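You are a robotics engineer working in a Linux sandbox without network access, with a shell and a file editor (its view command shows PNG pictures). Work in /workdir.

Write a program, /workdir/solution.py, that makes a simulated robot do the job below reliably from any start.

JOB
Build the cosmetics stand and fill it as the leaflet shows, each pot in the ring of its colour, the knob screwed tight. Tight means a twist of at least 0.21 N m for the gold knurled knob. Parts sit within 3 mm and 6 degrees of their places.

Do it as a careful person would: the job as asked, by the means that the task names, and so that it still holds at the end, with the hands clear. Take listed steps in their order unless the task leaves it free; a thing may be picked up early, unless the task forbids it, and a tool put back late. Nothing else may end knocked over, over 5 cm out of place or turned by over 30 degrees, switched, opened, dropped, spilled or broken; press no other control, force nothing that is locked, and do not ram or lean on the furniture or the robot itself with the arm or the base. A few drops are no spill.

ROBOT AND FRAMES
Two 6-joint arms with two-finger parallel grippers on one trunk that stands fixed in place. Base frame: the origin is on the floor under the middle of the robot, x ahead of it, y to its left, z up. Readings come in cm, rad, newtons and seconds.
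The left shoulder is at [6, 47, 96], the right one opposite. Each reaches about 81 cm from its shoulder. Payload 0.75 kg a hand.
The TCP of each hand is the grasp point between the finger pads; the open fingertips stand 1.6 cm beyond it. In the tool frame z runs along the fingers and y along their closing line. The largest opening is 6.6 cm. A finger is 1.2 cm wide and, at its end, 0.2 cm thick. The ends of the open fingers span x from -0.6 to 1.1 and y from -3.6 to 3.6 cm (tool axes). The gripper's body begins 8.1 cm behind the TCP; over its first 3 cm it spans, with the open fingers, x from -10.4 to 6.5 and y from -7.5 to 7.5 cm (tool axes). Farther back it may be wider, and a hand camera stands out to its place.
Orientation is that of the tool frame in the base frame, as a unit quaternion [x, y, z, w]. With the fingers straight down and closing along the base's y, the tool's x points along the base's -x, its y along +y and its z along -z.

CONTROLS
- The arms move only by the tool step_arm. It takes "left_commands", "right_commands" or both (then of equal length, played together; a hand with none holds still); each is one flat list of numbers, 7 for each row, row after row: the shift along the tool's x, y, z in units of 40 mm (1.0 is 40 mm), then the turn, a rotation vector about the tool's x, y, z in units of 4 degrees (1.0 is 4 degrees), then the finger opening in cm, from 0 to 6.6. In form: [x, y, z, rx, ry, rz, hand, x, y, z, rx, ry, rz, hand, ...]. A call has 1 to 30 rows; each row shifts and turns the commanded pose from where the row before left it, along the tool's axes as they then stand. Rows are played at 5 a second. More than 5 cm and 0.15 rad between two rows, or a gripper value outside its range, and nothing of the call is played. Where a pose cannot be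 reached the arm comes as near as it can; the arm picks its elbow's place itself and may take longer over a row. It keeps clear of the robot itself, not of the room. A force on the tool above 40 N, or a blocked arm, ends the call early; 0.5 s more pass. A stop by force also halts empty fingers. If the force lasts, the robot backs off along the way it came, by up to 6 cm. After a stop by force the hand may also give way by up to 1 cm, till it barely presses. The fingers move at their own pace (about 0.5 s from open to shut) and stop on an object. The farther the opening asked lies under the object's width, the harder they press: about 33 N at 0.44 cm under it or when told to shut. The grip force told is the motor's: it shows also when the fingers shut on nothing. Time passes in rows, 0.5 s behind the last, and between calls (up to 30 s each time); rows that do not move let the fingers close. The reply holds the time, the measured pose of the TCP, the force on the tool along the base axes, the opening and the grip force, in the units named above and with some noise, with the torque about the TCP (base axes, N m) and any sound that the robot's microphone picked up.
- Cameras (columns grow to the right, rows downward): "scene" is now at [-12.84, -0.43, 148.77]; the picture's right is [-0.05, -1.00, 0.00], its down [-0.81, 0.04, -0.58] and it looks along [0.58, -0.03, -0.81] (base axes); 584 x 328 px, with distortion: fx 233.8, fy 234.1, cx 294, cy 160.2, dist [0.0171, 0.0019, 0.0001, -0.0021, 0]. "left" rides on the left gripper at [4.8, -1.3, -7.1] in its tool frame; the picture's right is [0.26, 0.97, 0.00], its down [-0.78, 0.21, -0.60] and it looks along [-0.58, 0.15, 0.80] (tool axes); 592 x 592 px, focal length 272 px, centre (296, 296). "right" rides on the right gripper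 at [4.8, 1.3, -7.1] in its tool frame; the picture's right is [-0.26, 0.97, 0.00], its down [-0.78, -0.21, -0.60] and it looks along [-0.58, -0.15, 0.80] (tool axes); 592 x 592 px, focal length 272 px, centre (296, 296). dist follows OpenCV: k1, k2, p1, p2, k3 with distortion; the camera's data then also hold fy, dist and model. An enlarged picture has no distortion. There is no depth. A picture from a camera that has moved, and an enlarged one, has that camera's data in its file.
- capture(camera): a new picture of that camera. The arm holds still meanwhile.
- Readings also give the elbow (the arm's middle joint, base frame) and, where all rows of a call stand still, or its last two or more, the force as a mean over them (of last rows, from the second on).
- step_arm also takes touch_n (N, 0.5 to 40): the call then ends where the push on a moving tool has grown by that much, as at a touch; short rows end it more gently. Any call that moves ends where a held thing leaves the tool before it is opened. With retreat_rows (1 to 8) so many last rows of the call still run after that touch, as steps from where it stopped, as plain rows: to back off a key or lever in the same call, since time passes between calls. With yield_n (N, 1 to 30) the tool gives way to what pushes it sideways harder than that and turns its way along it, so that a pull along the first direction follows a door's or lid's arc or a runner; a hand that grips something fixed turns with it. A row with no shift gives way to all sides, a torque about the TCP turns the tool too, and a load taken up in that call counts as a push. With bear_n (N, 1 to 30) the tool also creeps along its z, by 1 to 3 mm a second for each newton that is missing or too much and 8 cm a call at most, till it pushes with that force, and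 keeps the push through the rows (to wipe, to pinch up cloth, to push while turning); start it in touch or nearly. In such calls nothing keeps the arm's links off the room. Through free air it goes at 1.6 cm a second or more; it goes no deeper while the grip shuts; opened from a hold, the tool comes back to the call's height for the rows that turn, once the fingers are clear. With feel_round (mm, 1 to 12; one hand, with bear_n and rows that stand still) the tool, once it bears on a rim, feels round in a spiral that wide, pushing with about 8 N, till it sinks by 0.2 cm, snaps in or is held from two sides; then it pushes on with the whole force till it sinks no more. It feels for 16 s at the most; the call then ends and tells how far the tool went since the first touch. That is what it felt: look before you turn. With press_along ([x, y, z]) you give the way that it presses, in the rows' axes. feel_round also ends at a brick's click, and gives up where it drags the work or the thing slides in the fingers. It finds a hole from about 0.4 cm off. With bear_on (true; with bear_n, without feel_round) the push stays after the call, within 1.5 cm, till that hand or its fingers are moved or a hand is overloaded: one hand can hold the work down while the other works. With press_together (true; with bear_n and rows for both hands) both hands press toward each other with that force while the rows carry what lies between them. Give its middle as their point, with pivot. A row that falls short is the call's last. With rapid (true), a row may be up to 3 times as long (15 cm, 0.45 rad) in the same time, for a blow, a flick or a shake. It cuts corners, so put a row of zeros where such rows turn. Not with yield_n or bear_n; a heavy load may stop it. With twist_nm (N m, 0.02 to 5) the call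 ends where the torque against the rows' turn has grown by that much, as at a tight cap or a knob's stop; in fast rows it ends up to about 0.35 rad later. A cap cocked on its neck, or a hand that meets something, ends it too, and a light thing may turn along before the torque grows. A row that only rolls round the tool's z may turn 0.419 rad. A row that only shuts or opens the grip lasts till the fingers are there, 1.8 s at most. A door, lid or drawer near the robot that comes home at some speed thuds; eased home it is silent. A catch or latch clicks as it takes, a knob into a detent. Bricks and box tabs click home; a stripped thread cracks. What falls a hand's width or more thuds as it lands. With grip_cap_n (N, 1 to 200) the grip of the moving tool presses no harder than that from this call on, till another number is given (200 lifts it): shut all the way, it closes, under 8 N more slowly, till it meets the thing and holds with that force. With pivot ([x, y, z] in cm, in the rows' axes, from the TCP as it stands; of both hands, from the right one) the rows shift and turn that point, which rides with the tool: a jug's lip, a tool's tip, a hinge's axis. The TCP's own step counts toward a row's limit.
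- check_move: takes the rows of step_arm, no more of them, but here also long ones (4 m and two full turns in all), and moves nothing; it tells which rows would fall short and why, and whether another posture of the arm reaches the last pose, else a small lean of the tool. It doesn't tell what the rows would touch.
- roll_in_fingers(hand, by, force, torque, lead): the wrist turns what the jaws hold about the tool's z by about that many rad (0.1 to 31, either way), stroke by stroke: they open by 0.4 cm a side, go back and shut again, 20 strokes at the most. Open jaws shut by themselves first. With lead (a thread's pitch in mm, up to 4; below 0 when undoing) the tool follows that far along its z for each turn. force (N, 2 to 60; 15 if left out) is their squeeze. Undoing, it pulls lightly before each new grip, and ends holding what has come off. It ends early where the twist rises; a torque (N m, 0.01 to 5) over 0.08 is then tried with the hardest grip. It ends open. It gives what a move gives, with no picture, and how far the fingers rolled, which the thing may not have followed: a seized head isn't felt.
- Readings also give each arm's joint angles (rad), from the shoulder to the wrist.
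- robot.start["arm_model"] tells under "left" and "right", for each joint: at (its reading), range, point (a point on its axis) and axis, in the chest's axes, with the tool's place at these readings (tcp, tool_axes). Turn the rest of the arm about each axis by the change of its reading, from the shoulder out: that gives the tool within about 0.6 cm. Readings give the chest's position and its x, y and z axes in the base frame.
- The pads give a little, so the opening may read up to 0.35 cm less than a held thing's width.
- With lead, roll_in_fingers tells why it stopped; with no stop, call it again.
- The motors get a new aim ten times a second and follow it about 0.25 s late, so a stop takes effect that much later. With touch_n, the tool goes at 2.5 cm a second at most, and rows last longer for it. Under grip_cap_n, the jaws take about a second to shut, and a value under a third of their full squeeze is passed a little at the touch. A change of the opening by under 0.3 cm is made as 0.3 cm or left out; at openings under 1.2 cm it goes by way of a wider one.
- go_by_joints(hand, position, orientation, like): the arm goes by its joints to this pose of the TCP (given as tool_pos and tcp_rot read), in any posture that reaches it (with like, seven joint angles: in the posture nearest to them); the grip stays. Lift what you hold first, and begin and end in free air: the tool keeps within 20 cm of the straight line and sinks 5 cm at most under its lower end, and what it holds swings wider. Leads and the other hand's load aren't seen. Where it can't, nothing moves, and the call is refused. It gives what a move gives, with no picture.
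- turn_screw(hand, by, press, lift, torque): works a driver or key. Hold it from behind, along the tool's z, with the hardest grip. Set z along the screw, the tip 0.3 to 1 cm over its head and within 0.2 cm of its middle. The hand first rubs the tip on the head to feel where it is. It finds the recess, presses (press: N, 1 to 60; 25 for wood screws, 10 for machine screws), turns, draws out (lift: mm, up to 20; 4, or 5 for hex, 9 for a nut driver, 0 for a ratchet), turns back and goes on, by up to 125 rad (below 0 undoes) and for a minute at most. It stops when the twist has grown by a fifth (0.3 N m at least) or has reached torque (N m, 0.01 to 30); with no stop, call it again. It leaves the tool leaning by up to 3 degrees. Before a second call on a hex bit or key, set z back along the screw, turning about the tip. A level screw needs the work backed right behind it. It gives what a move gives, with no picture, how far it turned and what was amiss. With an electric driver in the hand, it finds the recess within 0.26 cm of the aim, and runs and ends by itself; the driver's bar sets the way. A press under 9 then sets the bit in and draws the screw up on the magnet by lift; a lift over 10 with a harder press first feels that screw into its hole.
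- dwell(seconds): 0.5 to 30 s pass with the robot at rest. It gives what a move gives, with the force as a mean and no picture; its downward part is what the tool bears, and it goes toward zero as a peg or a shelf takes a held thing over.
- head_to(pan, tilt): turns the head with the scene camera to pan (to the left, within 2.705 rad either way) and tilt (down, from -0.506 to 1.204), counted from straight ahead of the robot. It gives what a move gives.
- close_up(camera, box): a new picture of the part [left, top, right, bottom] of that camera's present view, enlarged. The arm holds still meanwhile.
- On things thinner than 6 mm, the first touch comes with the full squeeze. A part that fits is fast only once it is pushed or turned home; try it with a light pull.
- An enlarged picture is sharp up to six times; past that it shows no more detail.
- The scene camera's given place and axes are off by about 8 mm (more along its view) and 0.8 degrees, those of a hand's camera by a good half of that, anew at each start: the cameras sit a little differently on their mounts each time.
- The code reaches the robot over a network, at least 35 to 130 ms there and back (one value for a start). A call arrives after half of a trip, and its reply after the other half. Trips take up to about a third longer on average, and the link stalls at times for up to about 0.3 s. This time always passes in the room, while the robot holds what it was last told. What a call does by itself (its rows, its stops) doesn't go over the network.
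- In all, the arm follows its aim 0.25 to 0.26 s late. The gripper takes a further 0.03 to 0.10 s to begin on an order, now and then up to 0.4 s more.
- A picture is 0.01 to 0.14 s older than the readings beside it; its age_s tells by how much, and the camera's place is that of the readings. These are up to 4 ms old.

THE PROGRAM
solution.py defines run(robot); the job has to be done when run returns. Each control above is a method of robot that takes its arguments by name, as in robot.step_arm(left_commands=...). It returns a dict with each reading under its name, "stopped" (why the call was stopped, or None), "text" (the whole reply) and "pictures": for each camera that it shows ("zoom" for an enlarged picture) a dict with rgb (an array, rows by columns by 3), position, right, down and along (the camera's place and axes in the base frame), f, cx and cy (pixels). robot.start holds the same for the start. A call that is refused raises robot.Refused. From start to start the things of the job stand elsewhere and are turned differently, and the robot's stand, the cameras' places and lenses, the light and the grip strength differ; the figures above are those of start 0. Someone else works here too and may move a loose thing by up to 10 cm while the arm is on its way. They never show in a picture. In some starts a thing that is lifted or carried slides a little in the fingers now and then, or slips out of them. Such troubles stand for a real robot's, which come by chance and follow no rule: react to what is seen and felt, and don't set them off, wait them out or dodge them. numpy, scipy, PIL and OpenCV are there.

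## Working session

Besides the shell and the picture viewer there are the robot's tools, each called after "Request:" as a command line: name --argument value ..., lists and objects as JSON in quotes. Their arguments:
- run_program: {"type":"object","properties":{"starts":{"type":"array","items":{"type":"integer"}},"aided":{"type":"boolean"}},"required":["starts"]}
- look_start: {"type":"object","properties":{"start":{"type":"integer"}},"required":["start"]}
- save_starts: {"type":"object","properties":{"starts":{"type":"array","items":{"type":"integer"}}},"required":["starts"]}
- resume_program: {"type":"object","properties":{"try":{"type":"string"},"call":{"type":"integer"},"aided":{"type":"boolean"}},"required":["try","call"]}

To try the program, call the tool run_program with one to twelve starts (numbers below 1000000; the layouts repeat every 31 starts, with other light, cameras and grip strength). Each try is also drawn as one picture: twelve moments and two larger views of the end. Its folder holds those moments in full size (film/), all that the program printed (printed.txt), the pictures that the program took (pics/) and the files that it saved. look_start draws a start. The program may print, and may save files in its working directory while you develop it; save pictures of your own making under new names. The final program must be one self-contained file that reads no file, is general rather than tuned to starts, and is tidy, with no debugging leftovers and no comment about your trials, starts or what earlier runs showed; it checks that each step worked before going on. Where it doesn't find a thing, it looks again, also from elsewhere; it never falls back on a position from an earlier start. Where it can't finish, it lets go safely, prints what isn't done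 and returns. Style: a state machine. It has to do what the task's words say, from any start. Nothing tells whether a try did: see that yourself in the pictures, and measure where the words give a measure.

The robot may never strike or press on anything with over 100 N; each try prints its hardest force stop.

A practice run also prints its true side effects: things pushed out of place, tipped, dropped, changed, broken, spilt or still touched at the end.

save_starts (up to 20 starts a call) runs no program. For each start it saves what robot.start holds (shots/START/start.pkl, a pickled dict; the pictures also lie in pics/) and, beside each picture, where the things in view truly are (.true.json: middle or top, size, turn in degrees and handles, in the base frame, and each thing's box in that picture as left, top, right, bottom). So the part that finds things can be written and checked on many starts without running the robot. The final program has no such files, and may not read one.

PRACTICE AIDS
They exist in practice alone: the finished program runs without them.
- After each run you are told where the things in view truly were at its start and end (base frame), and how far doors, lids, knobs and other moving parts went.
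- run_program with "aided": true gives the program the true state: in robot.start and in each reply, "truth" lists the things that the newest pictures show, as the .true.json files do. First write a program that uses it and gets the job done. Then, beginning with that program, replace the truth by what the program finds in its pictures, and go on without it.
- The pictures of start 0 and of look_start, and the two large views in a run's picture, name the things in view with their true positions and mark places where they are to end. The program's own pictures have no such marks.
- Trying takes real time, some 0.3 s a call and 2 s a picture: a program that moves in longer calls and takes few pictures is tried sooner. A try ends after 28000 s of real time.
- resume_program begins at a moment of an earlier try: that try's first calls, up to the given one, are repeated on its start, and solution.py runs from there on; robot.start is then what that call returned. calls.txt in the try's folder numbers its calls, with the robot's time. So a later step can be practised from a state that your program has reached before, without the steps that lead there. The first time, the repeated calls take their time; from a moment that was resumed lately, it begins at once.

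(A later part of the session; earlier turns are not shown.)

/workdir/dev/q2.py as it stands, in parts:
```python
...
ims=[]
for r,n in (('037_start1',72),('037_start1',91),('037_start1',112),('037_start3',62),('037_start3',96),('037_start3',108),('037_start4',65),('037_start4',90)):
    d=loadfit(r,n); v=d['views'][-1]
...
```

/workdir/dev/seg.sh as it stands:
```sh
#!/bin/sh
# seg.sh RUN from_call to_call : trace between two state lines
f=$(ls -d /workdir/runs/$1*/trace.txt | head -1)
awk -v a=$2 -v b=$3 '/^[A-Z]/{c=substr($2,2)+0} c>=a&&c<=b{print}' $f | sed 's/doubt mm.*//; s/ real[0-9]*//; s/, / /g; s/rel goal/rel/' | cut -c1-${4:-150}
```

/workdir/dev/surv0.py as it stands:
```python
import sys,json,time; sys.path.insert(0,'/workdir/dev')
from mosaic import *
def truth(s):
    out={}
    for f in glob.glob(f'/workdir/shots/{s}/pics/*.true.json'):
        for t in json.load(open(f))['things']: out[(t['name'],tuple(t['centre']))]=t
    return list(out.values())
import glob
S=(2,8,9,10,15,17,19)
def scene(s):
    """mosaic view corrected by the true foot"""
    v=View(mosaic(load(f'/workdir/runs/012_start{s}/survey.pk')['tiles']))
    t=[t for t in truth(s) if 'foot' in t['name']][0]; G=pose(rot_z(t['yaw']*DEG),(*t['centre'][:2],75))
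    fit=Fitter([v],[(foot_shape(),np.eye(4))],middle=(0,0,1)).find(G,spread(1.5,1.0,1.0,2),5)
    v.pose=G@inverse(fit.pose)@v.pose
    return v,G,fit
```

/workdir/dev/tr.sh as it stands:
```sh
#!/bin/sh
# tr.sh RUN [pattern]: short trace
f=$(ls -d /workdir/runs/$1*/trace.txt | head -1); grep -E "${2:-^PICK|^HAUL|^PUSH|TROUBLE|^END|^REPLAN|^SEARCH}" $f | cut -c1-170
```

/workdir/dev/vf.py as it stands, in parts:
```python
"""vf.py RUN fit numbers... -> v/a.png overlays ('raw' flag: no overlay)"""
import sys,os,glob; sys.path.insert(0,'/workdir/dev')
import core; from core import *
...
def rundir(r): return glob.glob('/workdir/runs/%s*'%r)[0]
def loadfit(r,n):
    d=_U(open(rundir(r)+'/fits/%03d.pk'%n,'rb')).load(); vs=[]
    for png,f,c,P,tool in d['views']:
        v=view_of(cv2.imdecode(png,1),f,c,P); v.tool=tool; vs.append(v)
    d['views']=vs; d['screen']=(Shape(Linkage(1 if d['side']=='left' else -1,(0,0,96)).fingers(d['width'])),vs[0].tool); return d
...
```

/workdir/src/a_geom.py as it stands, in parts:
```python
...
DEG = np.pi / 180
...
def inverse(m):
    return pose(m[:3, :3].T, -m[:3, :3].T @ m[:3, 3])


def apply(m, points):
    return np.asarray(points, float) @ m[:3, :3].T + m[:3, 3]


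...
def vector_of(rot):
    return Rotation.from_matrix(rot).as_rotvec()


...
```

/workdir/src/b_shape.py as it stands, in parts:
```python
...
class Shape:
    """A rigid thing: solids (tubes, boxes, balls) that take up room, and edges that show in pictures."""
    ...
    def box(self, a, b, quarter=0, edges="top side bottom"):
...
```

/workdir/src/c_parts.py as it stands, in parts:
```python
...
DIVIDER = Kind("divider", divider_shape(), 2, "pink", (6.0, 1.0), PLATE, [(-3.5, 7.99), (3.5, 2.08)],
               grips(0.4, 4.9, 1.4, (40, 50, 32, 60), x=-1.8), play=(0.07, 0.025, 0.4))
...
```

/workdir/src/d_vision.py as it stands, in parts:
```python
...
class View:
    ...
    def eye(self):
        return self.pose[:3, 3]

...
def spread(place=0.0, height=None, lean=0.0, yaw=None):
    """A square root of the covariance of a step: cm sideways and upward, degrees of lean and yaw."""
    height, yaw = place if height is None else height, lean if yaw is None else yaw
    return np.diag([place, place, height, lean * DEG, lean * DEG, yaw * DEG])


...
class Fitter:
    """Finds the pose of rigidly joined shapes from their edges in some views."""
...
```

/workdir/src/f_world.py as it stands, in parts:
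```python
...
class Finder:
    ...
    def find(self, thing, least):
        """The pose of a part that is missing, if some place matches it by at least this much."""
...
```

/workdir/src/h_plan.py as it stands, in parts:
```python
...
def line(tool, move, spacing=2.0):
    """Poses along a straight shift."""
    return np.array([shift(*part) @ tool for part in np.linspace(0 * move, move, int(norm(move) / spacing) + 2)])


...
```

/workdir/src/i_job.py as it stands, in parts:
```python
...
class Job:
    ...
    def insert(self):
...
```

View /workdir/runs/015_start0/film.png

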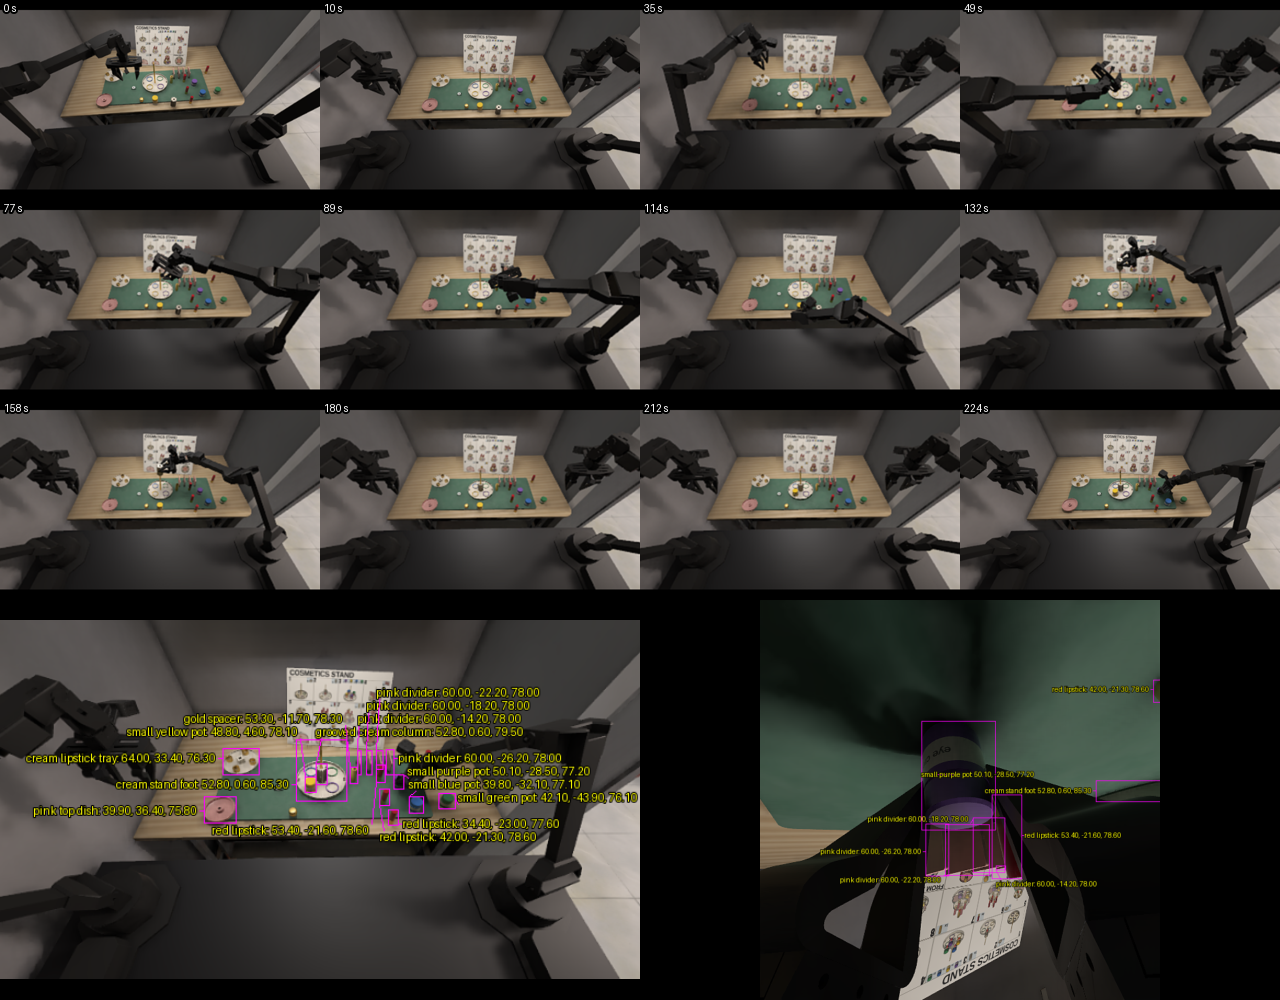

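```bash
cd /workdir; sh dev/tr.sh 037_start4 | head -34; sh dev/seg.sh 037_start4 60 100 150 | head -30; sh dev/seg.sh 037_start3 614 643 150;  python3 dev/vf.py 037_start4 1 2
```

```text
HAUL c69 t90 real83 HAUL l30 to (40,3) +0
  TROUBLE the stand is not where it was
HAUL c82 t105 real99 HAUL l15 to (40,3) +0
PICK c106 t141 real135 column l57 cost 2.5 from [56.5, 25.4, 75.0] lean 0
PICK c149 t196 real213 yellow pot r30 cost 2.2 from [45.5, -9.4, 75.0] lean 0
HAUL c194 t255 real278 HAUL l15 to (37,-0) +0
PICK c217 t284 real310 purple pot r30 cost 1.6 from [56.9, -37.5, 74.0] lean 0
PICK c249 t324 real355 green pot r30 cost 2.0 from [41.7, -38.4, 74.0] lean 0
HAUL c285 t371 real410 HAUL r15 to (37,-1) -60
PICK c312 t415 real457 blue pot r30 cost 2.4 from [31.7, -34.5, 74.5] lean 15
PICK c345 t461 real505 divider r40 cost 1.9 from [54.5, -9.3, 75.0] lean 0
PICK c414 t576 real726 divider r40 cost 2.1 from [54.5, -13.3, 75.0] lean 0
HAUL c454 t624 real794 HAUL r30 to (38,-0) +75
PICK c479 t666 real853 divider r40 cost 2.1 from [54.5, -17.3, 75.0] lean 0
HAUL c519 t710 real933 HAUL r30 to (38,0) +60
PICK c543 t746 real989 divider r40 cost 2.6 from [54.5, -21.3, 75.0] lean 0
PICK c593 t816 real1114 tray l35 cost 4.6 from [54.4, 39.9, 75.0] lean 0
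PICK c633 t866 real1185 lipstick r35 cost 0.7 from [58.3, -30.2, 75.0] lean 0
PICK c666 t906 real1234 lipstick r35 cost 1.2 from [51.3, -31.8, 75.0] lean 0
PICK c704 t956 real1298 lipstick r35 cost 1.5 from [48.6, -36.5, 74.0] lean 0
  TROUBLE there is no way to move the lipstick
SEARCH c743 t1011 real1371 
  TROUBLE there is no way to move the lipstick
SEARCH c763 t1040 real1402 
  TROUBLE there is no way to move the lipstick
SEARCH c783 t1069 real1436 
  TROUBLE there is no way to move the lipstick
SEARCH c803 t1097 real1467 
  TROUBLE there is no way to move the lipstick
SEARCH c823 t1126 real1499 
  TROUBLE there is no way to move the lipstick
SEARCH c843 t1154 real1530 
  TROUBLE there is no way to move the lipstick
SEARCH c863 t1183 real1563 
SURVEY c63 t90 
CHOOSE c69 t90 
HAUL c69 t90 HAUL l30 to (40,3) +0
   fit001 foot FAILED moved [0.0 0.0 0.0] [0.0 0.0 0.0] 
  TROUBLE the stand is not where it was
RECOVER c71 t98 
   grip 2.4000000000000004 -> 2.42 0.0 tool moved [0.01 -0.02 0.02]
   glide c75 [0.13 -0.16 0.82] got [0.08 -0.16 0.82] F [-10.0 11.0 -4.0] w 2.42 
SURVEY c75 t102 
CHOOSE c82 t105 
HAUL c82 t105 HAUL l15 to (40,3) +0
   fit002 foot m0.83 n909 moved [-0.0 -0.09 -0.01] [-0.0 -0.0 -0.1] 
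   settle True rounds 2 miss [0.03 0.08 -0.08] [-0.3 0.1 -0.0]
   glide c87 [0.45 -0.57 -2.58] got [0.51 -0.48 -2.55] F [0.0 -1.0 4.0] w 2.42 
   glide c88 [0.05 -0.2 -0.61] got [0.07 -0.15 -0.59] F [1.0 -2.0 5.0] w 2.42 
   glide c89 [0.03 -0.11 -0.31] got [0.1 -0.06 -0.35] F [3.0 -2.0 3.0] w 2.42 
   grip 0.0 -> 0.81 33.1 tool moved [-0.09 -0.06 -0.05]
   glide c91 [0.0 0.0 4.0] got [-0.2 0.28 1.96] F [-3.0 4.0 -10.0] w 0.81 
   glide c92 [0.0 0.0 2.04] got [0.04 -0.09 1.68] F [-1.0 1.0 -10.0] w 0.81 
   glide c94 [0.0 0.0 -5.05] got [0.17 -0.19 -4.36] F [2.0 -3.0 2.0] w 0.81 
   glide c95 [0.0 0.0 -0.4] got [0.01 -0.03 -0.29] F [2.0 -2.0 3.0] w 0.81 
   glide c96 [0.0 0.0 -0.4] got [0.13 -0.15 -0.11] F [5.0 -7.0 5.0] w 0.81 
   grip 2.4000000000000004 -> 2.39 0.2 tool moved [-0.04 0.03 -0.27]
   glide c98 [-1.27 1.29 7.46] got [-1.28 1.44 5.66] F [0.0 -1.0 -7.0] w 2.39 
   fit003 foot m0.85 n964 moved [-0.16 0.24 0.04] [0.0 0.0 -0.1] 
SURVEY c99 t138 
CHOOSE c614 t799 
HAUL c614 t799 HAUL l30 to (38,0) +60
   fit156 foot m0.84 n943 moved [-0.01 -0.02 0.03] [0.0 0.0 -0.1] 
   settle False rounds 4 miss [0.07 -0.16 0.04] [0.1 0.0 -0.3]
   glide c621 [0.71 -1.15 -2.19] got [0.76 -1.14 -2.19] F [-7.0 9.0 -1.0] w 2.42 
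   glide c622 [0.08 -0.28 -0.52] got [0.06 -0.27 -0.52] F [-8.0 10.0 -0.0] w 2.42 
   glide c623 [0.08 -0.15 -0.26] got [0.09 -0.13 -0.24] F [-7.0 9.0 -1.0] w 2.42 
   grip 0.0 -> 0.82 23.6 tool moved [-0.04 -0.04 -0.02]
   glide c625 [0.0 0.0 2.5] got [-0.17 0.14 0.73] F [-8.0 9.0 -11.0] w 0.82 
   glide c626 [0.0 0.0 1.77] got [0.07 0.03 0.96] F [-2.0 3.0 -13.0] w 0.82 
   glide c629 [0.0 0.0 -3.11] got [0.15 -0.27 -2.18] F [2.0 -3.0 2.0] w 0.82 
   glide c630 [0.0 0.0 -0.4] got [0.14 0.0 -0.05] F [1.0 -3.0 4.0] w 0.82 
   glide c631 [0.0 0.0 -0.4] got [0.34 0.16 -0.07] F [3.0 -3.0 8.0] w 0.82 
   glide c632 [0.0 0.0 -0.4] got [0.19 -0.06 -0.14] F [-0.0 1.0 7.0] w 0.82 
   glide c633 [0.0 0.0 -0.4] got [0.12 0.03 -0.02] F [4.0 -4.0 13.0] w 0.82 
   grip 2.4000000000000004 -> 2.42 0.2 tool moved [-0.79 -0.48 -0.58]
   glide c635 [-3.49 0.3 6.76] got [-3.01 0.57 4.86] F [1.0 -1.0 -7.0] w 2.42 
   fit157 foot FAILED moved [0.0 0.0 0.0] [0.0 0.0 0.0] 
SURVEY c636 t836 
CHOOSE c643 t839 
PICK c643 t839 divider r32 cost 2.9 from [44.3 -21.9 75.0] lean 0
   fit158 divider m0.81 n233 moved [0.04 -0.03 -0.06] [-0.0 0.5 0.1] 
   settle True rounds 2 miss [-0.04 0.01 -0.02] [0.0 0.3 -0.1]
   glide c648 [1.35 -0.02 -2.24] got [1.34 0.01 -2.22] F [-6.0 -5.0 4.0] w 2.11 
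   glide c649 [0.33 -0.03 -0.53] got [0.33 0.03 -0.58] F [-6.0 -5.0 4.0] w 2.11 
   glide c650 [0.16 -0.06 -0.21] got [0.19 -0.05 -0.17] F [-5.0 -4.0 4.0] w 2.11 
   grip 0.0 -> 0.31 24.4 tool moved [0.16 0.03 0.02]
   glide c652 [0.0 0.0 4.6] got [-0.33 -0.12 3.45] F [-0.0 0.0 -8.0] w 0.31 rel [16.33 -18.49 2.4] [-0.8 1.0 19.4]
   glide c653 [0.0 0.0 1.15] got [0.1 -0.01 1.16] F [0.0 -0.0 -8.0] w 0.31 rel [16.42 -18.46 3.56] [-0.8 0.9 19.4]
```

View /workdir/v/a.png

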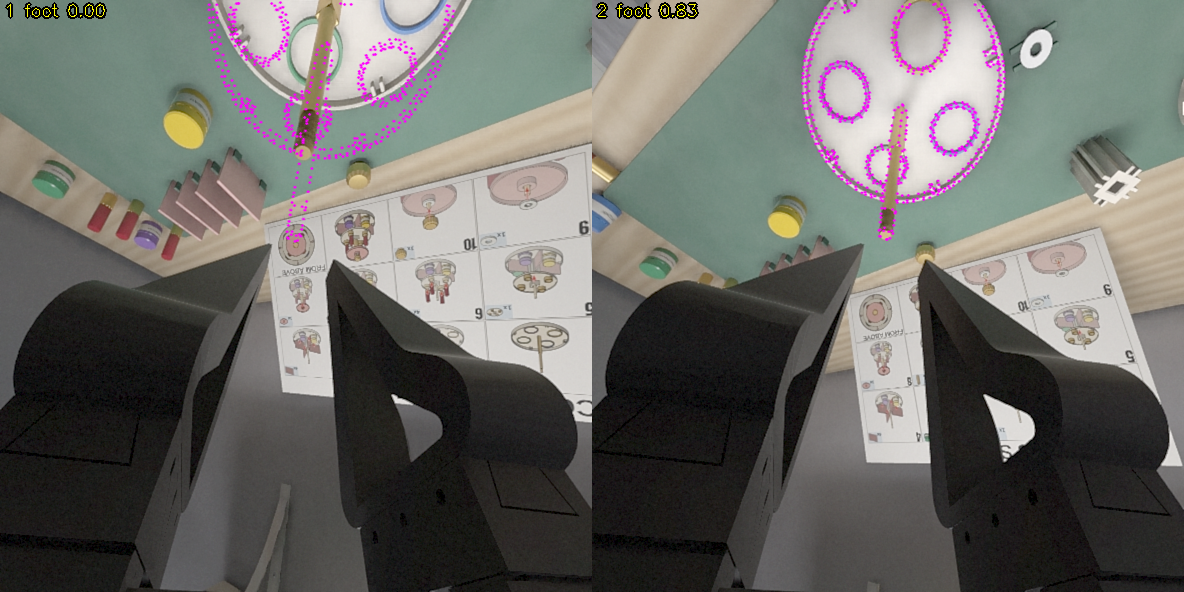

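```bash
cd /workdir; cat dev/sim.py dev/simfrom.py dev/ed.py; cat dev/layouts.py | head -30; python3 dev/layouts.py 2>/dev/null | head -50 | cut -c1-220
```

```text
"""offline planner test on the true layouts"""
from surv0 import *
def world_of(s,rng):
    T=truth(s); W=World()
    def named(n): 
        out=[]
        for t in T:
            if (t['name'].endswith(n) or n=='tray' and n in t['name']) and all(norm(np.subtract(t['centre'],o['centre']))>.5 for o in out): out.append(t)
        return out
    dv=sorted(named('divider'),key=lambda t:-t['centre'][1]); a=(dv[0]['yaw']*DEG+np.pi/2)%np.pi-np.pi/2
    a=bearing(np.subtract(dv[0]['centre'],dv[-1]['centre']))-np.pi/2
    W.mat=pose(rot_z(a),np.r_[dv[0]['centre'][:2],75]-rot_z(a)@RACKS[0])
    f=named('foot')[0]; W.foot.pose=pose(rot_z(f['yaw']*DEG),(*f['centre'][:2],75))
    W.rings=dict(zip([p.colour for p in POTS],rng.permutation(4)))
    for kind in dict.fromkeys(t.kind for t in W.parts):
        ths=[t for t in W.parts if t.kind is kind]; tr=named(kind.name)
        for k,th in enumerate(ths):
            if kind is DIVIDER: th.pose=W.holders(kind)[k]; continue
            if k<len(tr):
                t=tr[k]; c=np.array(t['centre'])
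                if t['tilt']>60: rot=rot_z(t['yaw']*DEG)@rot_y(t['tilt']*DEG)
                elif t['tilt']>2: rot=rot_of(np.cross(UP,W.off_mat(c)[1])*t['tilt']*DEG)@rot_z(t['yaw']*DEG)
                else: rot=rot_z(t['yaw']*DEG)
                th.pose=pose(rot,c-rot[:,2]*kind.height/2)
            elif kind is WASHER: th.pose=W.holders(kind)[0]
            else:
                at={DISH:(-11,35,0),KNOB:(-13,10,0),TRAY:(12,33,0),COLUMN:(-12,-11,0),SPACER:(2,-12,0)}.get(kind,(0,-35,0))
                th.pose=W.mat@shift(*at)
                while W.crowded(kind,th.pose) and False: th.pose=shift(y=1)@th.pose
    return W
class FakeArm(Arm):
    joints=None
def arms_of(s):
    rd=load(f'/workdir/shots/{s}/start.pkl'); R=type('R',(),dict(start=rd)); A=[FakeArm(R,side,rd['chest position']) for side in('left','right')]
    for a in A: a.joints=a.park
    return A
def describe(m):
    g=m.pick.grip; t=round(180-lean_of(g.tool)/DEG)
    if m.thing.kind is FOOT:
        return '%s%s%d(%.0f,%.0f %+.0f)'%('PUSH' if g in PUSHES else 'HAUL',m.pick.arm.side[0],t,*m.put.place[:2,3],wrap(yaw_of(m.put.place)-yaw_of(m.pick.place))/DEG)
    return '%s%s:%s%d/%.1f'%('' if m.onto_stand else 'ASIDE-',m.thing.kind.name[:3],m.pick.arm.side[0],t,m.cost)
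def go(W,A,arm,tool,opening):
    r=Planner(W,A).route(arm,arm.joints,arm.posture(tool),opening)
    if not r: raise Trouble('no way')
def sim(s,W=None):
    rng=np.random.default_rng(s); W=W or world_of(s,rng); A=arms_of(s); out=[]; t0=time.time(); tr=0
    while W.due() and len(out)<45:
        t=time.time(); m=Planner(W,A).next_move(W.due()); t=time.time()-t
        if not m: out.append('STUCK '+str([(t.kind.name,t.pose[:3,3].round(0).tolist(),round(lean_of(t.pose)/DEG)) for t in W.due()])); break
        out.append(describe(m)+('[%.0fs]'%t if t>4 else '')); arm=m.pick.arm; th=m.thing; t=time.time()
        try:
            if th is W.foot: W.foot.pose=m.put.place@inverse(m.pick.place)@W.foot.pose
            else:
                th.pose=shift(z=-th.kind.drop*m.onto_stand)@m.put.place
                if m.onto_stand: th.seat=min(W.seats(th.kind),key=lambda x:apart(W.foot.pose@x,m.put.place)[0])
            arm.joints=arm.posture(shift(*m.put.back)@m.put.tool); go(W,A,arm,arm.tool(arm.park),m.put.opening)
        except Trouble as e:
            out.append('TROUBLE '+str(e)); break
        tr+=time.time()-t
    print(s,'%.0fs(route %.0f)'%(time.time()-t0,tr),len(out),' '.join(out),flush=True)
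    return W
if __name__=='__main__':
    for s in sys.argv[1:]: sim(int(s))
import vf
from sim import *
d=vf.loadsnap(glob.glob(vf.rundir(sys.argv[1])+'/snap/'+sys.argv[2]+'*')[0]); W=d['world']; vars(W).setdefault('mirages',[])
import core
for k in ('World','Planner','Arm','Trouble'): assert getattr(vf,k) is getattr(core,k)
sim(0,W)
def sub(f,a,b,n=1):
    f=f if f.startswith('/') else '/workdir/src/'+f
    s=open(f).read(); assert a in s,(f,a); open(f,'w').write(s.replace(a,b) if n==0 else s.replace(a,b,n))
def between(f,a,b,new):
    f=f if f.startswith('/') else '/workdir/src/'+f
    s=open(f).read(); i=s.index(a); j=s.index(b,i) if b else len(s); open(f,'w').write(s[:i]+new+s[j:])
import json,numpy as np,glob
SH={'L':np.array([6,47]),'R':np.array([6,-47])}
for s in range(20):
    th={}
    al=[]
    for t in json.load(open(f'shots/{s}/pics/000_scene.true.json'))['things']: al.append(t)
    f=[t for t in al if 'foot' in t['name']]
    out='%2d'%s
    def d(t): 
        c=np.array(t['centre'][:2]); return '(%2.0f,%3.0f|%2.0f/%2.0f%s)'%(*c,np.linalg.norm(c-SH['L']),np.linalg.norm(c-SH['R']),'' if t['tilt']<3 else ' t%d'%t['tilt'])
    for key in ('foot','column','spacer','yellow','tray','dish','knob'):
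        ts=[t for t in al if key in t['name']]
        out+=' '+key[:3]+(d(ts[0]) if ts else '-')
    out+=' far:'+' '.join(t['name'].split()[-1][:3]+d(t) for t in al if ('lipstick'==t['name'].split()[-1] or 'pot' in t['name']) and (t['tilt']>3 or np.linalg.norm(np.array(t['centre'][:2])-SH['R'])>60) and 'yellow' not in t['name'])
    dv=[np.linalg.norm(np.array(t['centre'][:2])-SH['R']) for t in al if 'divider' in t['name']]
    out+=' div %d'%max(dv)
    print(out)
 0 foo(53,  1|66/67) col(34,-11|64/45) spa(53,-12|75/59) yel(37,  1|55/57) tra(64, 33|60/99) dis- kno- far: div 63
 1 foo(50,  9|58/71) col(34,  5|50/59) spa(47, 38|42/94) yel(27, 13|40/64) tra(60, 47|54/108) dis- kno- far: div 65
 2 foo(51,  2|64/67) col(28, 29|28/79) spa(40, 18|45/74) yel(29, -2|54/51 t17) tra(57, 41|51/102) dis- kno- far:pot(26,-30|79/27 t90) lip(54,-37|97/49 t90) div 61
 3 foo(38,  6|52/62) col(24,  5|46/55) spa(40, 20|44/75) yel(52,  5|62/69) tra(49, 41|43/98) dis- kno- far: div 54
 4 foo(48,  6|59/67) col(57, 26|55/89) spa(30, 10|44/62) yel(46, -9|69/55) tra(55, 40|49/100) dis- kno- far:pot(32,-35|86/29 t20) lip(27,-28|78/29 t90) div 61
 5 foo(47,  1|62/63) col(43,-13|71/50) spa(32, 12|43/65) yel(34,  5|50/59) tra(59, 34|55/97) dis- kno- far:pot(34,-36|88/30 t18) div 63
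 6 foo(48,  6|59/67) col(32, 24|35/75) spa(55, 29|52/90) yel(33, 12|44/65) tra(60, 41|55/103) dis- kno- far:pot(27,-23|73/32 t90) lip(30,-37|88/26 t90) div 61
 7 foo(43,  1|59/60) col(24, 16|36/66) spa(39, 24|40/78) yel(22, -3|52/47) tra(56, 37|51/98) dis- kno- far: div 54
 8 foo(58,  6|66/74) col(39, -2|59/56) spa(40, 24|41/78) yel(39, -9|65/50) tra(72, 38|67/108 t8) dis- kno- far:pot(46,-35|91/41 t18) lip(66,-40|106/61) div 70
 9 foo(44, 12|51/70) col(29, 28|29/79) spa(28,  9|44/61) yel(28, 20|34/71) tra(51, 46|45/103) dis- kno- far:lip(28,-30|80/27 t90) lip(23,-23|72/29 t90) div 63
10 foo(58,  6|66/74) col(37,  9|49/64) spa(42, 16|48/73) yel(39,  2|56/59) tra(73, 39|67/109 t7) dis- kno- far:pot(47,-38|94/42 t90) pot(70,-39|107/65) pot(55,-37|97/50 t90) div 70
11 foo(53,  1|66/67) col(60, 24|59/89) spa(54, 23|53/85) yel(49,-13|74/55) tra(60, 38|54/100) dis- kno- far:pot(37,-40|93/32 t17) div 63
12 foo(44,  2|59/62) col(39, 18|44/73) spa(55,-12|76/61) yel(28,  3|50/55) tra(54, 34|50/94) dis- kno- far: div 58
13 foo(52, 14|57/76) col(66, 14|68/86) spa(63, -0|74/73) yel(33,  7|48/60) tra(68, 44|62/110 t8) dis- kno- far:lip(65,-33|100/61) div 69
14 foo(49,  2|62/65) col(33, -0|54/54) spa(52, 20|54/81) yel(46,-13|73/53) tra(60, 32|56/96) dis- kno- far:pot(27,-35|85/24 t90) div 59
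15 foo(38,  8|50/63) col(24,  7|44/57) spa(55, 19|56/82) yel(35, -8|62/49) tra(50, 38|45/96) dis- kno- far:pot(21,-16|65/34 t89) div 58
16 foo(48,  1|62/64) col(32,  1|52/55) spa(56, 17|59/81) yel(32,-12|65/43) tra(57, 35|52/97) dis- kno- far:pot(59,-40|102/53 t17) div 58
17 foo(53, -1|68/66) col(52, 22|52/83) spa(65, 15|67/85) yel(34, 10|47/64 t19) tra(59, 35|54/98) dis- kno- far: div 63
18 foo(52,  7|61/71) col(51, 29|48/88) spa(63, 29|59/95) yel(37,  9|49/64) tra(58, 42|52/103) dis- kno- far:lip(65,-37|102/60) div 66
19 foo(48, 11|55/71) col(34, 26|35/78) spa(28, 28|29/78) yel(29, 10|43/62 t17) tra(58, 45|52/105) dis- kno- far:lip(27,-23|73/32 t90) div 65
```

```bash
cd /workdir; cat runs/037_start*/trace.txt | grep -E "^   fit" | awk '{k=$2; m=$3; if ($3=="pot"){k="pot"; m=$4}; if (m!="FAILED") print k, substr(m,2)}' | sort -k1,1 -k2,2n | awk '{a[$1]=a[$1]" "$2} END{for(k in a){n=split(a[k],v," "); printf "%s n=%d min %s p5 %s p25 %s p50 %s p90 %s\n",k,n,v[1],v[int(n*0.05)+1],v[int(n*0.25)+1],v[int(n*0.5)+1],v[int(n*0.9)+1]}}'; cat runs/037_start*/trace.txt | grep -c "feel"; cat runs/037_start*/trace.txt | grep "settle" | awk '{print $2,$4}' | sort | uniq -c
```

```text
column n=96 min 0.55 p5 0.62 p25 0.79 p50 0.85 p90 0.90
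spacer n=7 min 0.81 p5 0.81 p25 0.81 p50 0.90 p90 0.95
divider n=142 min 0.67 p5 0.73 p25 0.80 p50 0.83 p90 0.90
dish n=7 min 0.76 p5 0.76 p25 0.79 p50 0.80 p90 0.82
washer n=13 min 0.43 p5 0.43 p25 0.81 p50 0.82 p90 0.96
foot n=280 min 0.00 p5 0.67 p25 0.74 p50 0.79 p90 0.86
pot n=113 min 0.18 p5 0.36 p25 0.79 p50 0.81 p90 0.86
lipstick n=58 min 0.52 p5 0.67 p25 0.82 p50 0.84 p90 0.89
knob n=18 min 0.64 p5 0.64 p25 0.67 p50 0.69 p90 0.78
tray n=42 min 0.68 p5 0.77 p25 0.85 p50 0.86 p90 0.91
5
      2 False 3
      1 False 4
     18 False 6
     22 True 1
     79 True 2
     24 True 3
     11 True 4
      8 True 5
     10 True 6
```

```bash
cd /workdir; cat > dev/q3.py <<'E'
import sys; sys.path.insert(0,'/workdir/dev')
from vf import *
import re,time
def shape2(rep,bev):
    s=Shape()
    s.box((-3.8,-0.2,0),(3.8,0.2,6.0),edges="top bottom")
    if bev:
        s.walls+=[(x*(3.8-bev),y*(0.2-bev),bev,0,6.0) for x in(1,-1) for y in(1,-1)]
        s.boxes=s.boxes[:0]; s.box((-3.8,-0.2+bev,0),(3.8,0.2-bev,6),edges=""); s.box((-3.8+bev,-0.2,0),(3.8-bev,0.2,6),edges="")
    else:
        for x in (3.8,-3.8):
            for y in (.2,-.2): s.line((x,y,0),(x,y,6))
    for _ in range(rep):
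        for x in (3.8,-3.8):
            for z in (0,6): s.line((x,-0.16,z),(x,0.16,z))
    return s
S={'old':DIVIDER.shape,'rep3':shape2(3,0),'bev':shape2(0,0.05),'bev3':shape2(3,0.05)}
for r in ('037_start1','037_start3','037_start4'):
    L=open(rundir(r)+'/trace.txt').read().split('\n'); st=None; groups=[]
    for l in L:
        if l[:1].isupper(): 
            st=l.split()[0]
            if st=='PICK': groups.append([])
        m=re.match(r'   fit(\d+) divider',l)
        if m and st=='INSERT': groups[-1].append(int(m[1]))
    for g in [g for g in groups if len(g)>2]:
        g=g[:4]; print(r,g)
        ds=[loadfit(r,n) for n in g]; ref=inverse(ds[0]['views'][0].tool)@ds[0]['before']
        for name,s in S.items():
            out=[]
            for d in ds:
                tool=d['views'][0].tool
                f=Fitter(d['views'],[(s,np.eye(4))],d['others']+[d['screen']],DIVIDER.middle).find(tool@ref,spread(.3,.3,3.6))
                e=inverse(ref)@inverse(tool)@f.pose
                out.append('%5.2f %5.2f %4.1f m%.2f'%(*(apply(e,(-3.8,0,0))-(-3.8,0,0))[[0,2]],vector_of(e[:3,:3])[1]/DEG,f.match))
            print('  %5s'%name,' | '.join(out),flush=True)
E
time python3 dev/q3.py
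```

```text
037_start1 [72, 75, 78, 81]
    old  0.11  0.03  0.9 m0.74 |  0.15 -0.01  0.7 m0.83 |  0.15 -0.01  0.7 m0.83 |  0.15 -0.00  0.4 m0.83
   rep3  0.15 -0.01  0.7 m0.77 |  0.15 -0.01  0.7 m0.84 |  0.15 -0.01  0.7 m0.84 |  0.15 -0.00  0.5 m0.83
    bev  0.13 -0.00  0.7 m0.73 |  0.12  0.02  1.2 m0.82 |  0.14 -0.00  0.8 m0.83 |  0.14  0.01  0.1 m0.83
   bev3  0.15 -0.01  0.7 m0.74 |  0.15 -0.01  0.8 m0.82 |  0.15 -0.01  0.8 m0.82 |  0.12  0.03  1.1 m0.82
037_start1 [91, 94, 97, 100]
    old -0.34 -0.07  3.0 m0.73 | -0.36 -0.02  3.5 m0.81 | -0.36 -0.02  3.5 m0.79 | -0.37 -0.01  3.3 m0.77
   rep3 -0.31 -0.12  2.7 m0.72 | -0.37 -0.02  3.5 m0.81 | -0.36 -0.02  3.5 m0.81 | -0.37 -0.02  3.4 m0.79
    bev -0.33 -0.08  2.9 m0.73 | -0.37 -0.03  3.7 m0.80 | -0.36 -0.04  3.8 m0.79 | -0.36 -0.03  3.8 m0.77
   bev3 -0.36 -0.05  3.3 m0.73 | -0.30 -0.14  2.6 m0.74 | -0.36 -0.03  3.8 m0.79 | -0.36 -0.03  3.8 m0.79
037_start1 [112, 115, 118, 121]
    old -0.00 -0.02  0.9 m0.81 |  0.15 -0.24 -0.5 m0.79 |  0.01 -0.03  0.8 m0.80 |  0.00 -0.03  0.9 m0.80
   rep3 -0.03  0.03  1.4 m0.79 | -0.02  0.02  1.4 m0.76 | -0.03  0.03  1.4 m0.78 | -0.05  0.05  1.5 m0.78
    bev  0.12 -0.20 -0.3 m0.78 |  0.02 -0.05  1.0 m0.79 |  0.02 -0.05  0.9 m0.79 |  0.02 -0.05  0.9 m0.80
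   bev3 -0.04  0.04  1.4 m0.76 |  0.03 -0.06  1.0 m0.75 | -0.03  0.02  1.6 m0.77 | -0.03  0.02  1.6 m0.77
037_start1 [141, 144, 147, 150]
    old  0.24 -0.12 -1.4 m0.68 |  0.30 -0.16 -0.1 m0.81 |  0.29 -0.16 -0.4 m0.80 |  0.30 -0.13 -0.5 m0.78
   rep3  0.19 -0.05 -1.1 m0.68 |  0.22 -0.08  0.4 m0.81 |  0.16 -0.01  0.8 m0.80 |  0.22 -0.02  1.0 m0.78
    bev  0.20 -0.05 -0.7 m0.67 |  0.22 -0.08  0.5 m0.81 |  0.17 -0.02  1.0 m0.80 |  0.23 -0.13  0.9 m0.78
   bev3  0.25 -0.13 -1.1 m0.69 |  0.22 -0.08  0.5 m0.81 |  0.29 -0.16 -0.1 m0.79 |  0.18 -0.02  1.8 m0.78
037_start3 [62, 65, 68, 71]
    old  0.12  0.02 -0.3 m0.82 |  0.13  0.02 -0.2 m0.86 |  0.12  0.02 -0.1 m0.86 |  0.17  0.02 -0.5 m0.91
   rep3  0.23 -0.10 -1.0 m0.80 |  0.12  0.02 -0.3 m0.85 |  0.12  0.02 -0.2 m0.85 |  0.16  0.02 -0.6 m0.88
    bev  0.13  0.01 -0.2 m0.82 |  0.12  0.02 -0.1 m0.84 |  0.13  0.01  0.1 m0.86 |  0.13  0.01  0.0 m0.91
   bev3  0.12  0.02 -0.1 m0.80 |  0.09  0.06  0.3 m0.82 |  0.22 -0.09 -0.9 m0.81 |  0.09  0.07  0.8 m0.86
037_start3 [78, 81, 84, 87]
    old  0.13  0.03 -0.2 m0.75 |  0.13  0.03  0.1 m0.81 |  0.14  0.02  0.2 m0.85 |  0.16  0.04  1.2 m0.85
   rep3  0.08  0.09  0.3 m0.75 |  0.13  0.03  0.0 m0.81 |  0.11  0.05  1.1 m0.84 |  0.15  0.05  1.2 m0.85
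    bev  0.14  0.02 -0.2 m0.75 |  0.13  0.02  0.2 m0.83 |  0.14  0.01  0.4 m0.86 |  0.16  0.01  0.5 m0.86
   bev3  0.13  0.02 -0.2 m0.74 |  0.13  0.02  0.3 m0.80 |  0.10  0.06  1.0 m0.84 |  0.12  0.06  1.4 m0.83
037_start3 [96, 99, 102, 105]
    old  0.31 -0.29 -2.2 m0.84 |  0.04  0.06  0.6 m0.82 |  0.04  0.05  1.0 m0.85 |  0.04  0.04  0.6 m0.85
   rep3  0.01  0.07  0.4 m0.82 |  0.01  0.07  0.6 m0.81 |  0.02  0.05  0.9 m0.83 |  0.02  0.06  0.8 m0.85
    bev  0.01  0.06  0.4 m0.81 |  0.02  0.07  0.4 m0.82 |  0.16 -0.11 -0.5 m0.84 |  0.02  0.05  0.8 m0.86
   bev3  0.01  0.07  0.3 m0.83 |  0.00  0.08  0.4 m0.81 |  0.02  0.06  0.7 m0.84 |  0.01  0.06  0.9 m0.85
037_start3 [135, 138, 141, 144]
    old -0.10  0.17  0.7 m0.83 | -0.09  0.17  1.3 m0.84 | -0.10  0.17  0.8 m0.83 | -0.09  0.17  1.0 m0.85
   rep3 -0.10  0.18  1.1 m0.79 |  0.02  0.00 -0.3 m0.80 | -0.11  0.18  2.0 m0.80 | -0.12  0.20  2.1 m0.81
    bev -0.08  0.14  0.5 m0.83 | -0.07  0.12  1.3 m0.85 | -0.09  0.15  0.9 m0.83 | -0.08  0.15  0.9 m0.84
   bev3  0.01  0.01 -0.7 m0.79 |  0.01  0.01 -0.2 m0.81 |  0.01  0.01 -0.4 m0.79 | -0.13  0.21  2.0 m0.81
037_start4 [65, 68, 71, 74]
    old  0.31 -0.00  0.0 m0.86 |  0.28  0.02 -0.5 m0.85 |  0.28  0.02 -0.4 m0.84 |  0.28  0.02 -0.5 m0.85
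   rep3  0.31 -0.01 -0.0 m0.86 |  0.27  0.02 -0.5 m0.86 |  0.27  0.02 -0.4 m0.84 |  0.27  0.02 -0.6 m0.86
    bev  0.32 -0.01  0.0 m0.86 |  0.27  0.02 -0.4 m0.85 |  0.25  0.05  0.6 m0.84 |  0.27  0.02 -0.5 m0.85
   bev3  0.12  0.02  0.7 m0.83 |  0.27  0.02 -0.5 m0.87 |  0.27  0.02 -0.5 m0.85 |  0.27  0.02 -0.5 m0.86
037_start4 [90, 93, 96, 99]
    old  0.08 -0.01 -0.6 m0.86 |  0.10 -0.02 -0.7 m0.82 |  0.10 -0.02 -0.7 m0.83 |  0.21 -0.04 -0.9 m0.89
   rep3  0.08 -0.01 -0.7 m0.87 |  0.10 -0.02 -0.7 m0.84 |  0.10 -0.01 -0.8 m0.85 |  0.20 -0.04 -0.9 m0.90
    bev  0.08 -0.02 -0.5 m0.86 |  0.11 -0.03 -0.4 m0.81 |  0.11 -0.03 -0.5 m0.82 |  0.17 -0.04 -0.6 m0.89
   bev3  0.08 -0.02 -0.5 m0.86 |  0.11 -0.03 -0.5 m0.83 |  0.11 -0.03 -0.4 m0.83 |  0.17 -0.04 -0.6 m0.89
037_start4 [108, 111, 114, 117]
    old  0.09  0.13  1.6 m0.85 |  0.13  0.11 -0.2 m0.83 |  0.13  0.12 -0.5 m0.83 |  0.32  0.07 -0.2 m0.89
   rep3  0.12  0.10  0.4 m0.85 |  0.18  0.06 -1.5 m0.81 |  0.18  0.06 -1.5 m0.82 |  0.31  0.07 -0.2 m0.90
    bev  0.12  0.10  0.5 m0.85 |  0.13  0.11 -0.2 m0.83 |  0.12  0.13 -0.7 m0.83 |  0.28  0.07  0.1 m0.89
   bev3  0.12  0.10  0.5 m0.85 |  0.14  0.11 -0.1 m0.84 |  0.13  0.12 -0.5 m0.85 |  0.28  0.07  0.0 m0.89
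037_start4 [126, 129, 132, 135]
    old  0.14  0.02  1.3 m0.83 |  0.24 -0.13  0.4 m0.84 |  0.13  0.01  0.1 m0.82 |  0.26 -0.15  0.8 m0.85
   rep3  0.15 -0.01  0.2 m0.84 |  0.10  0.03 -0.6 m0.85 |  0.10  0.03 -0.5 m0.83 |  0.25 -0.15  0.8 m0.85
    bev  0.16 -0.01  0.3 m0.83 |  0.14  0.00  0.3 m0.85 |  0.13  0.01  0.2 m0.82 |  0.16 -0.02  0.9 m0.86
   bev3  0.16 -0.01  0.3 m0.83 |  0.13  0.00  0.3 m0.85 |  0.13  0.01  0.2 m0.82 |  0.15 -0.02  1.0 m0.86
real	0m30.398s
user	0m30.373s
sys	0m0.318s
```

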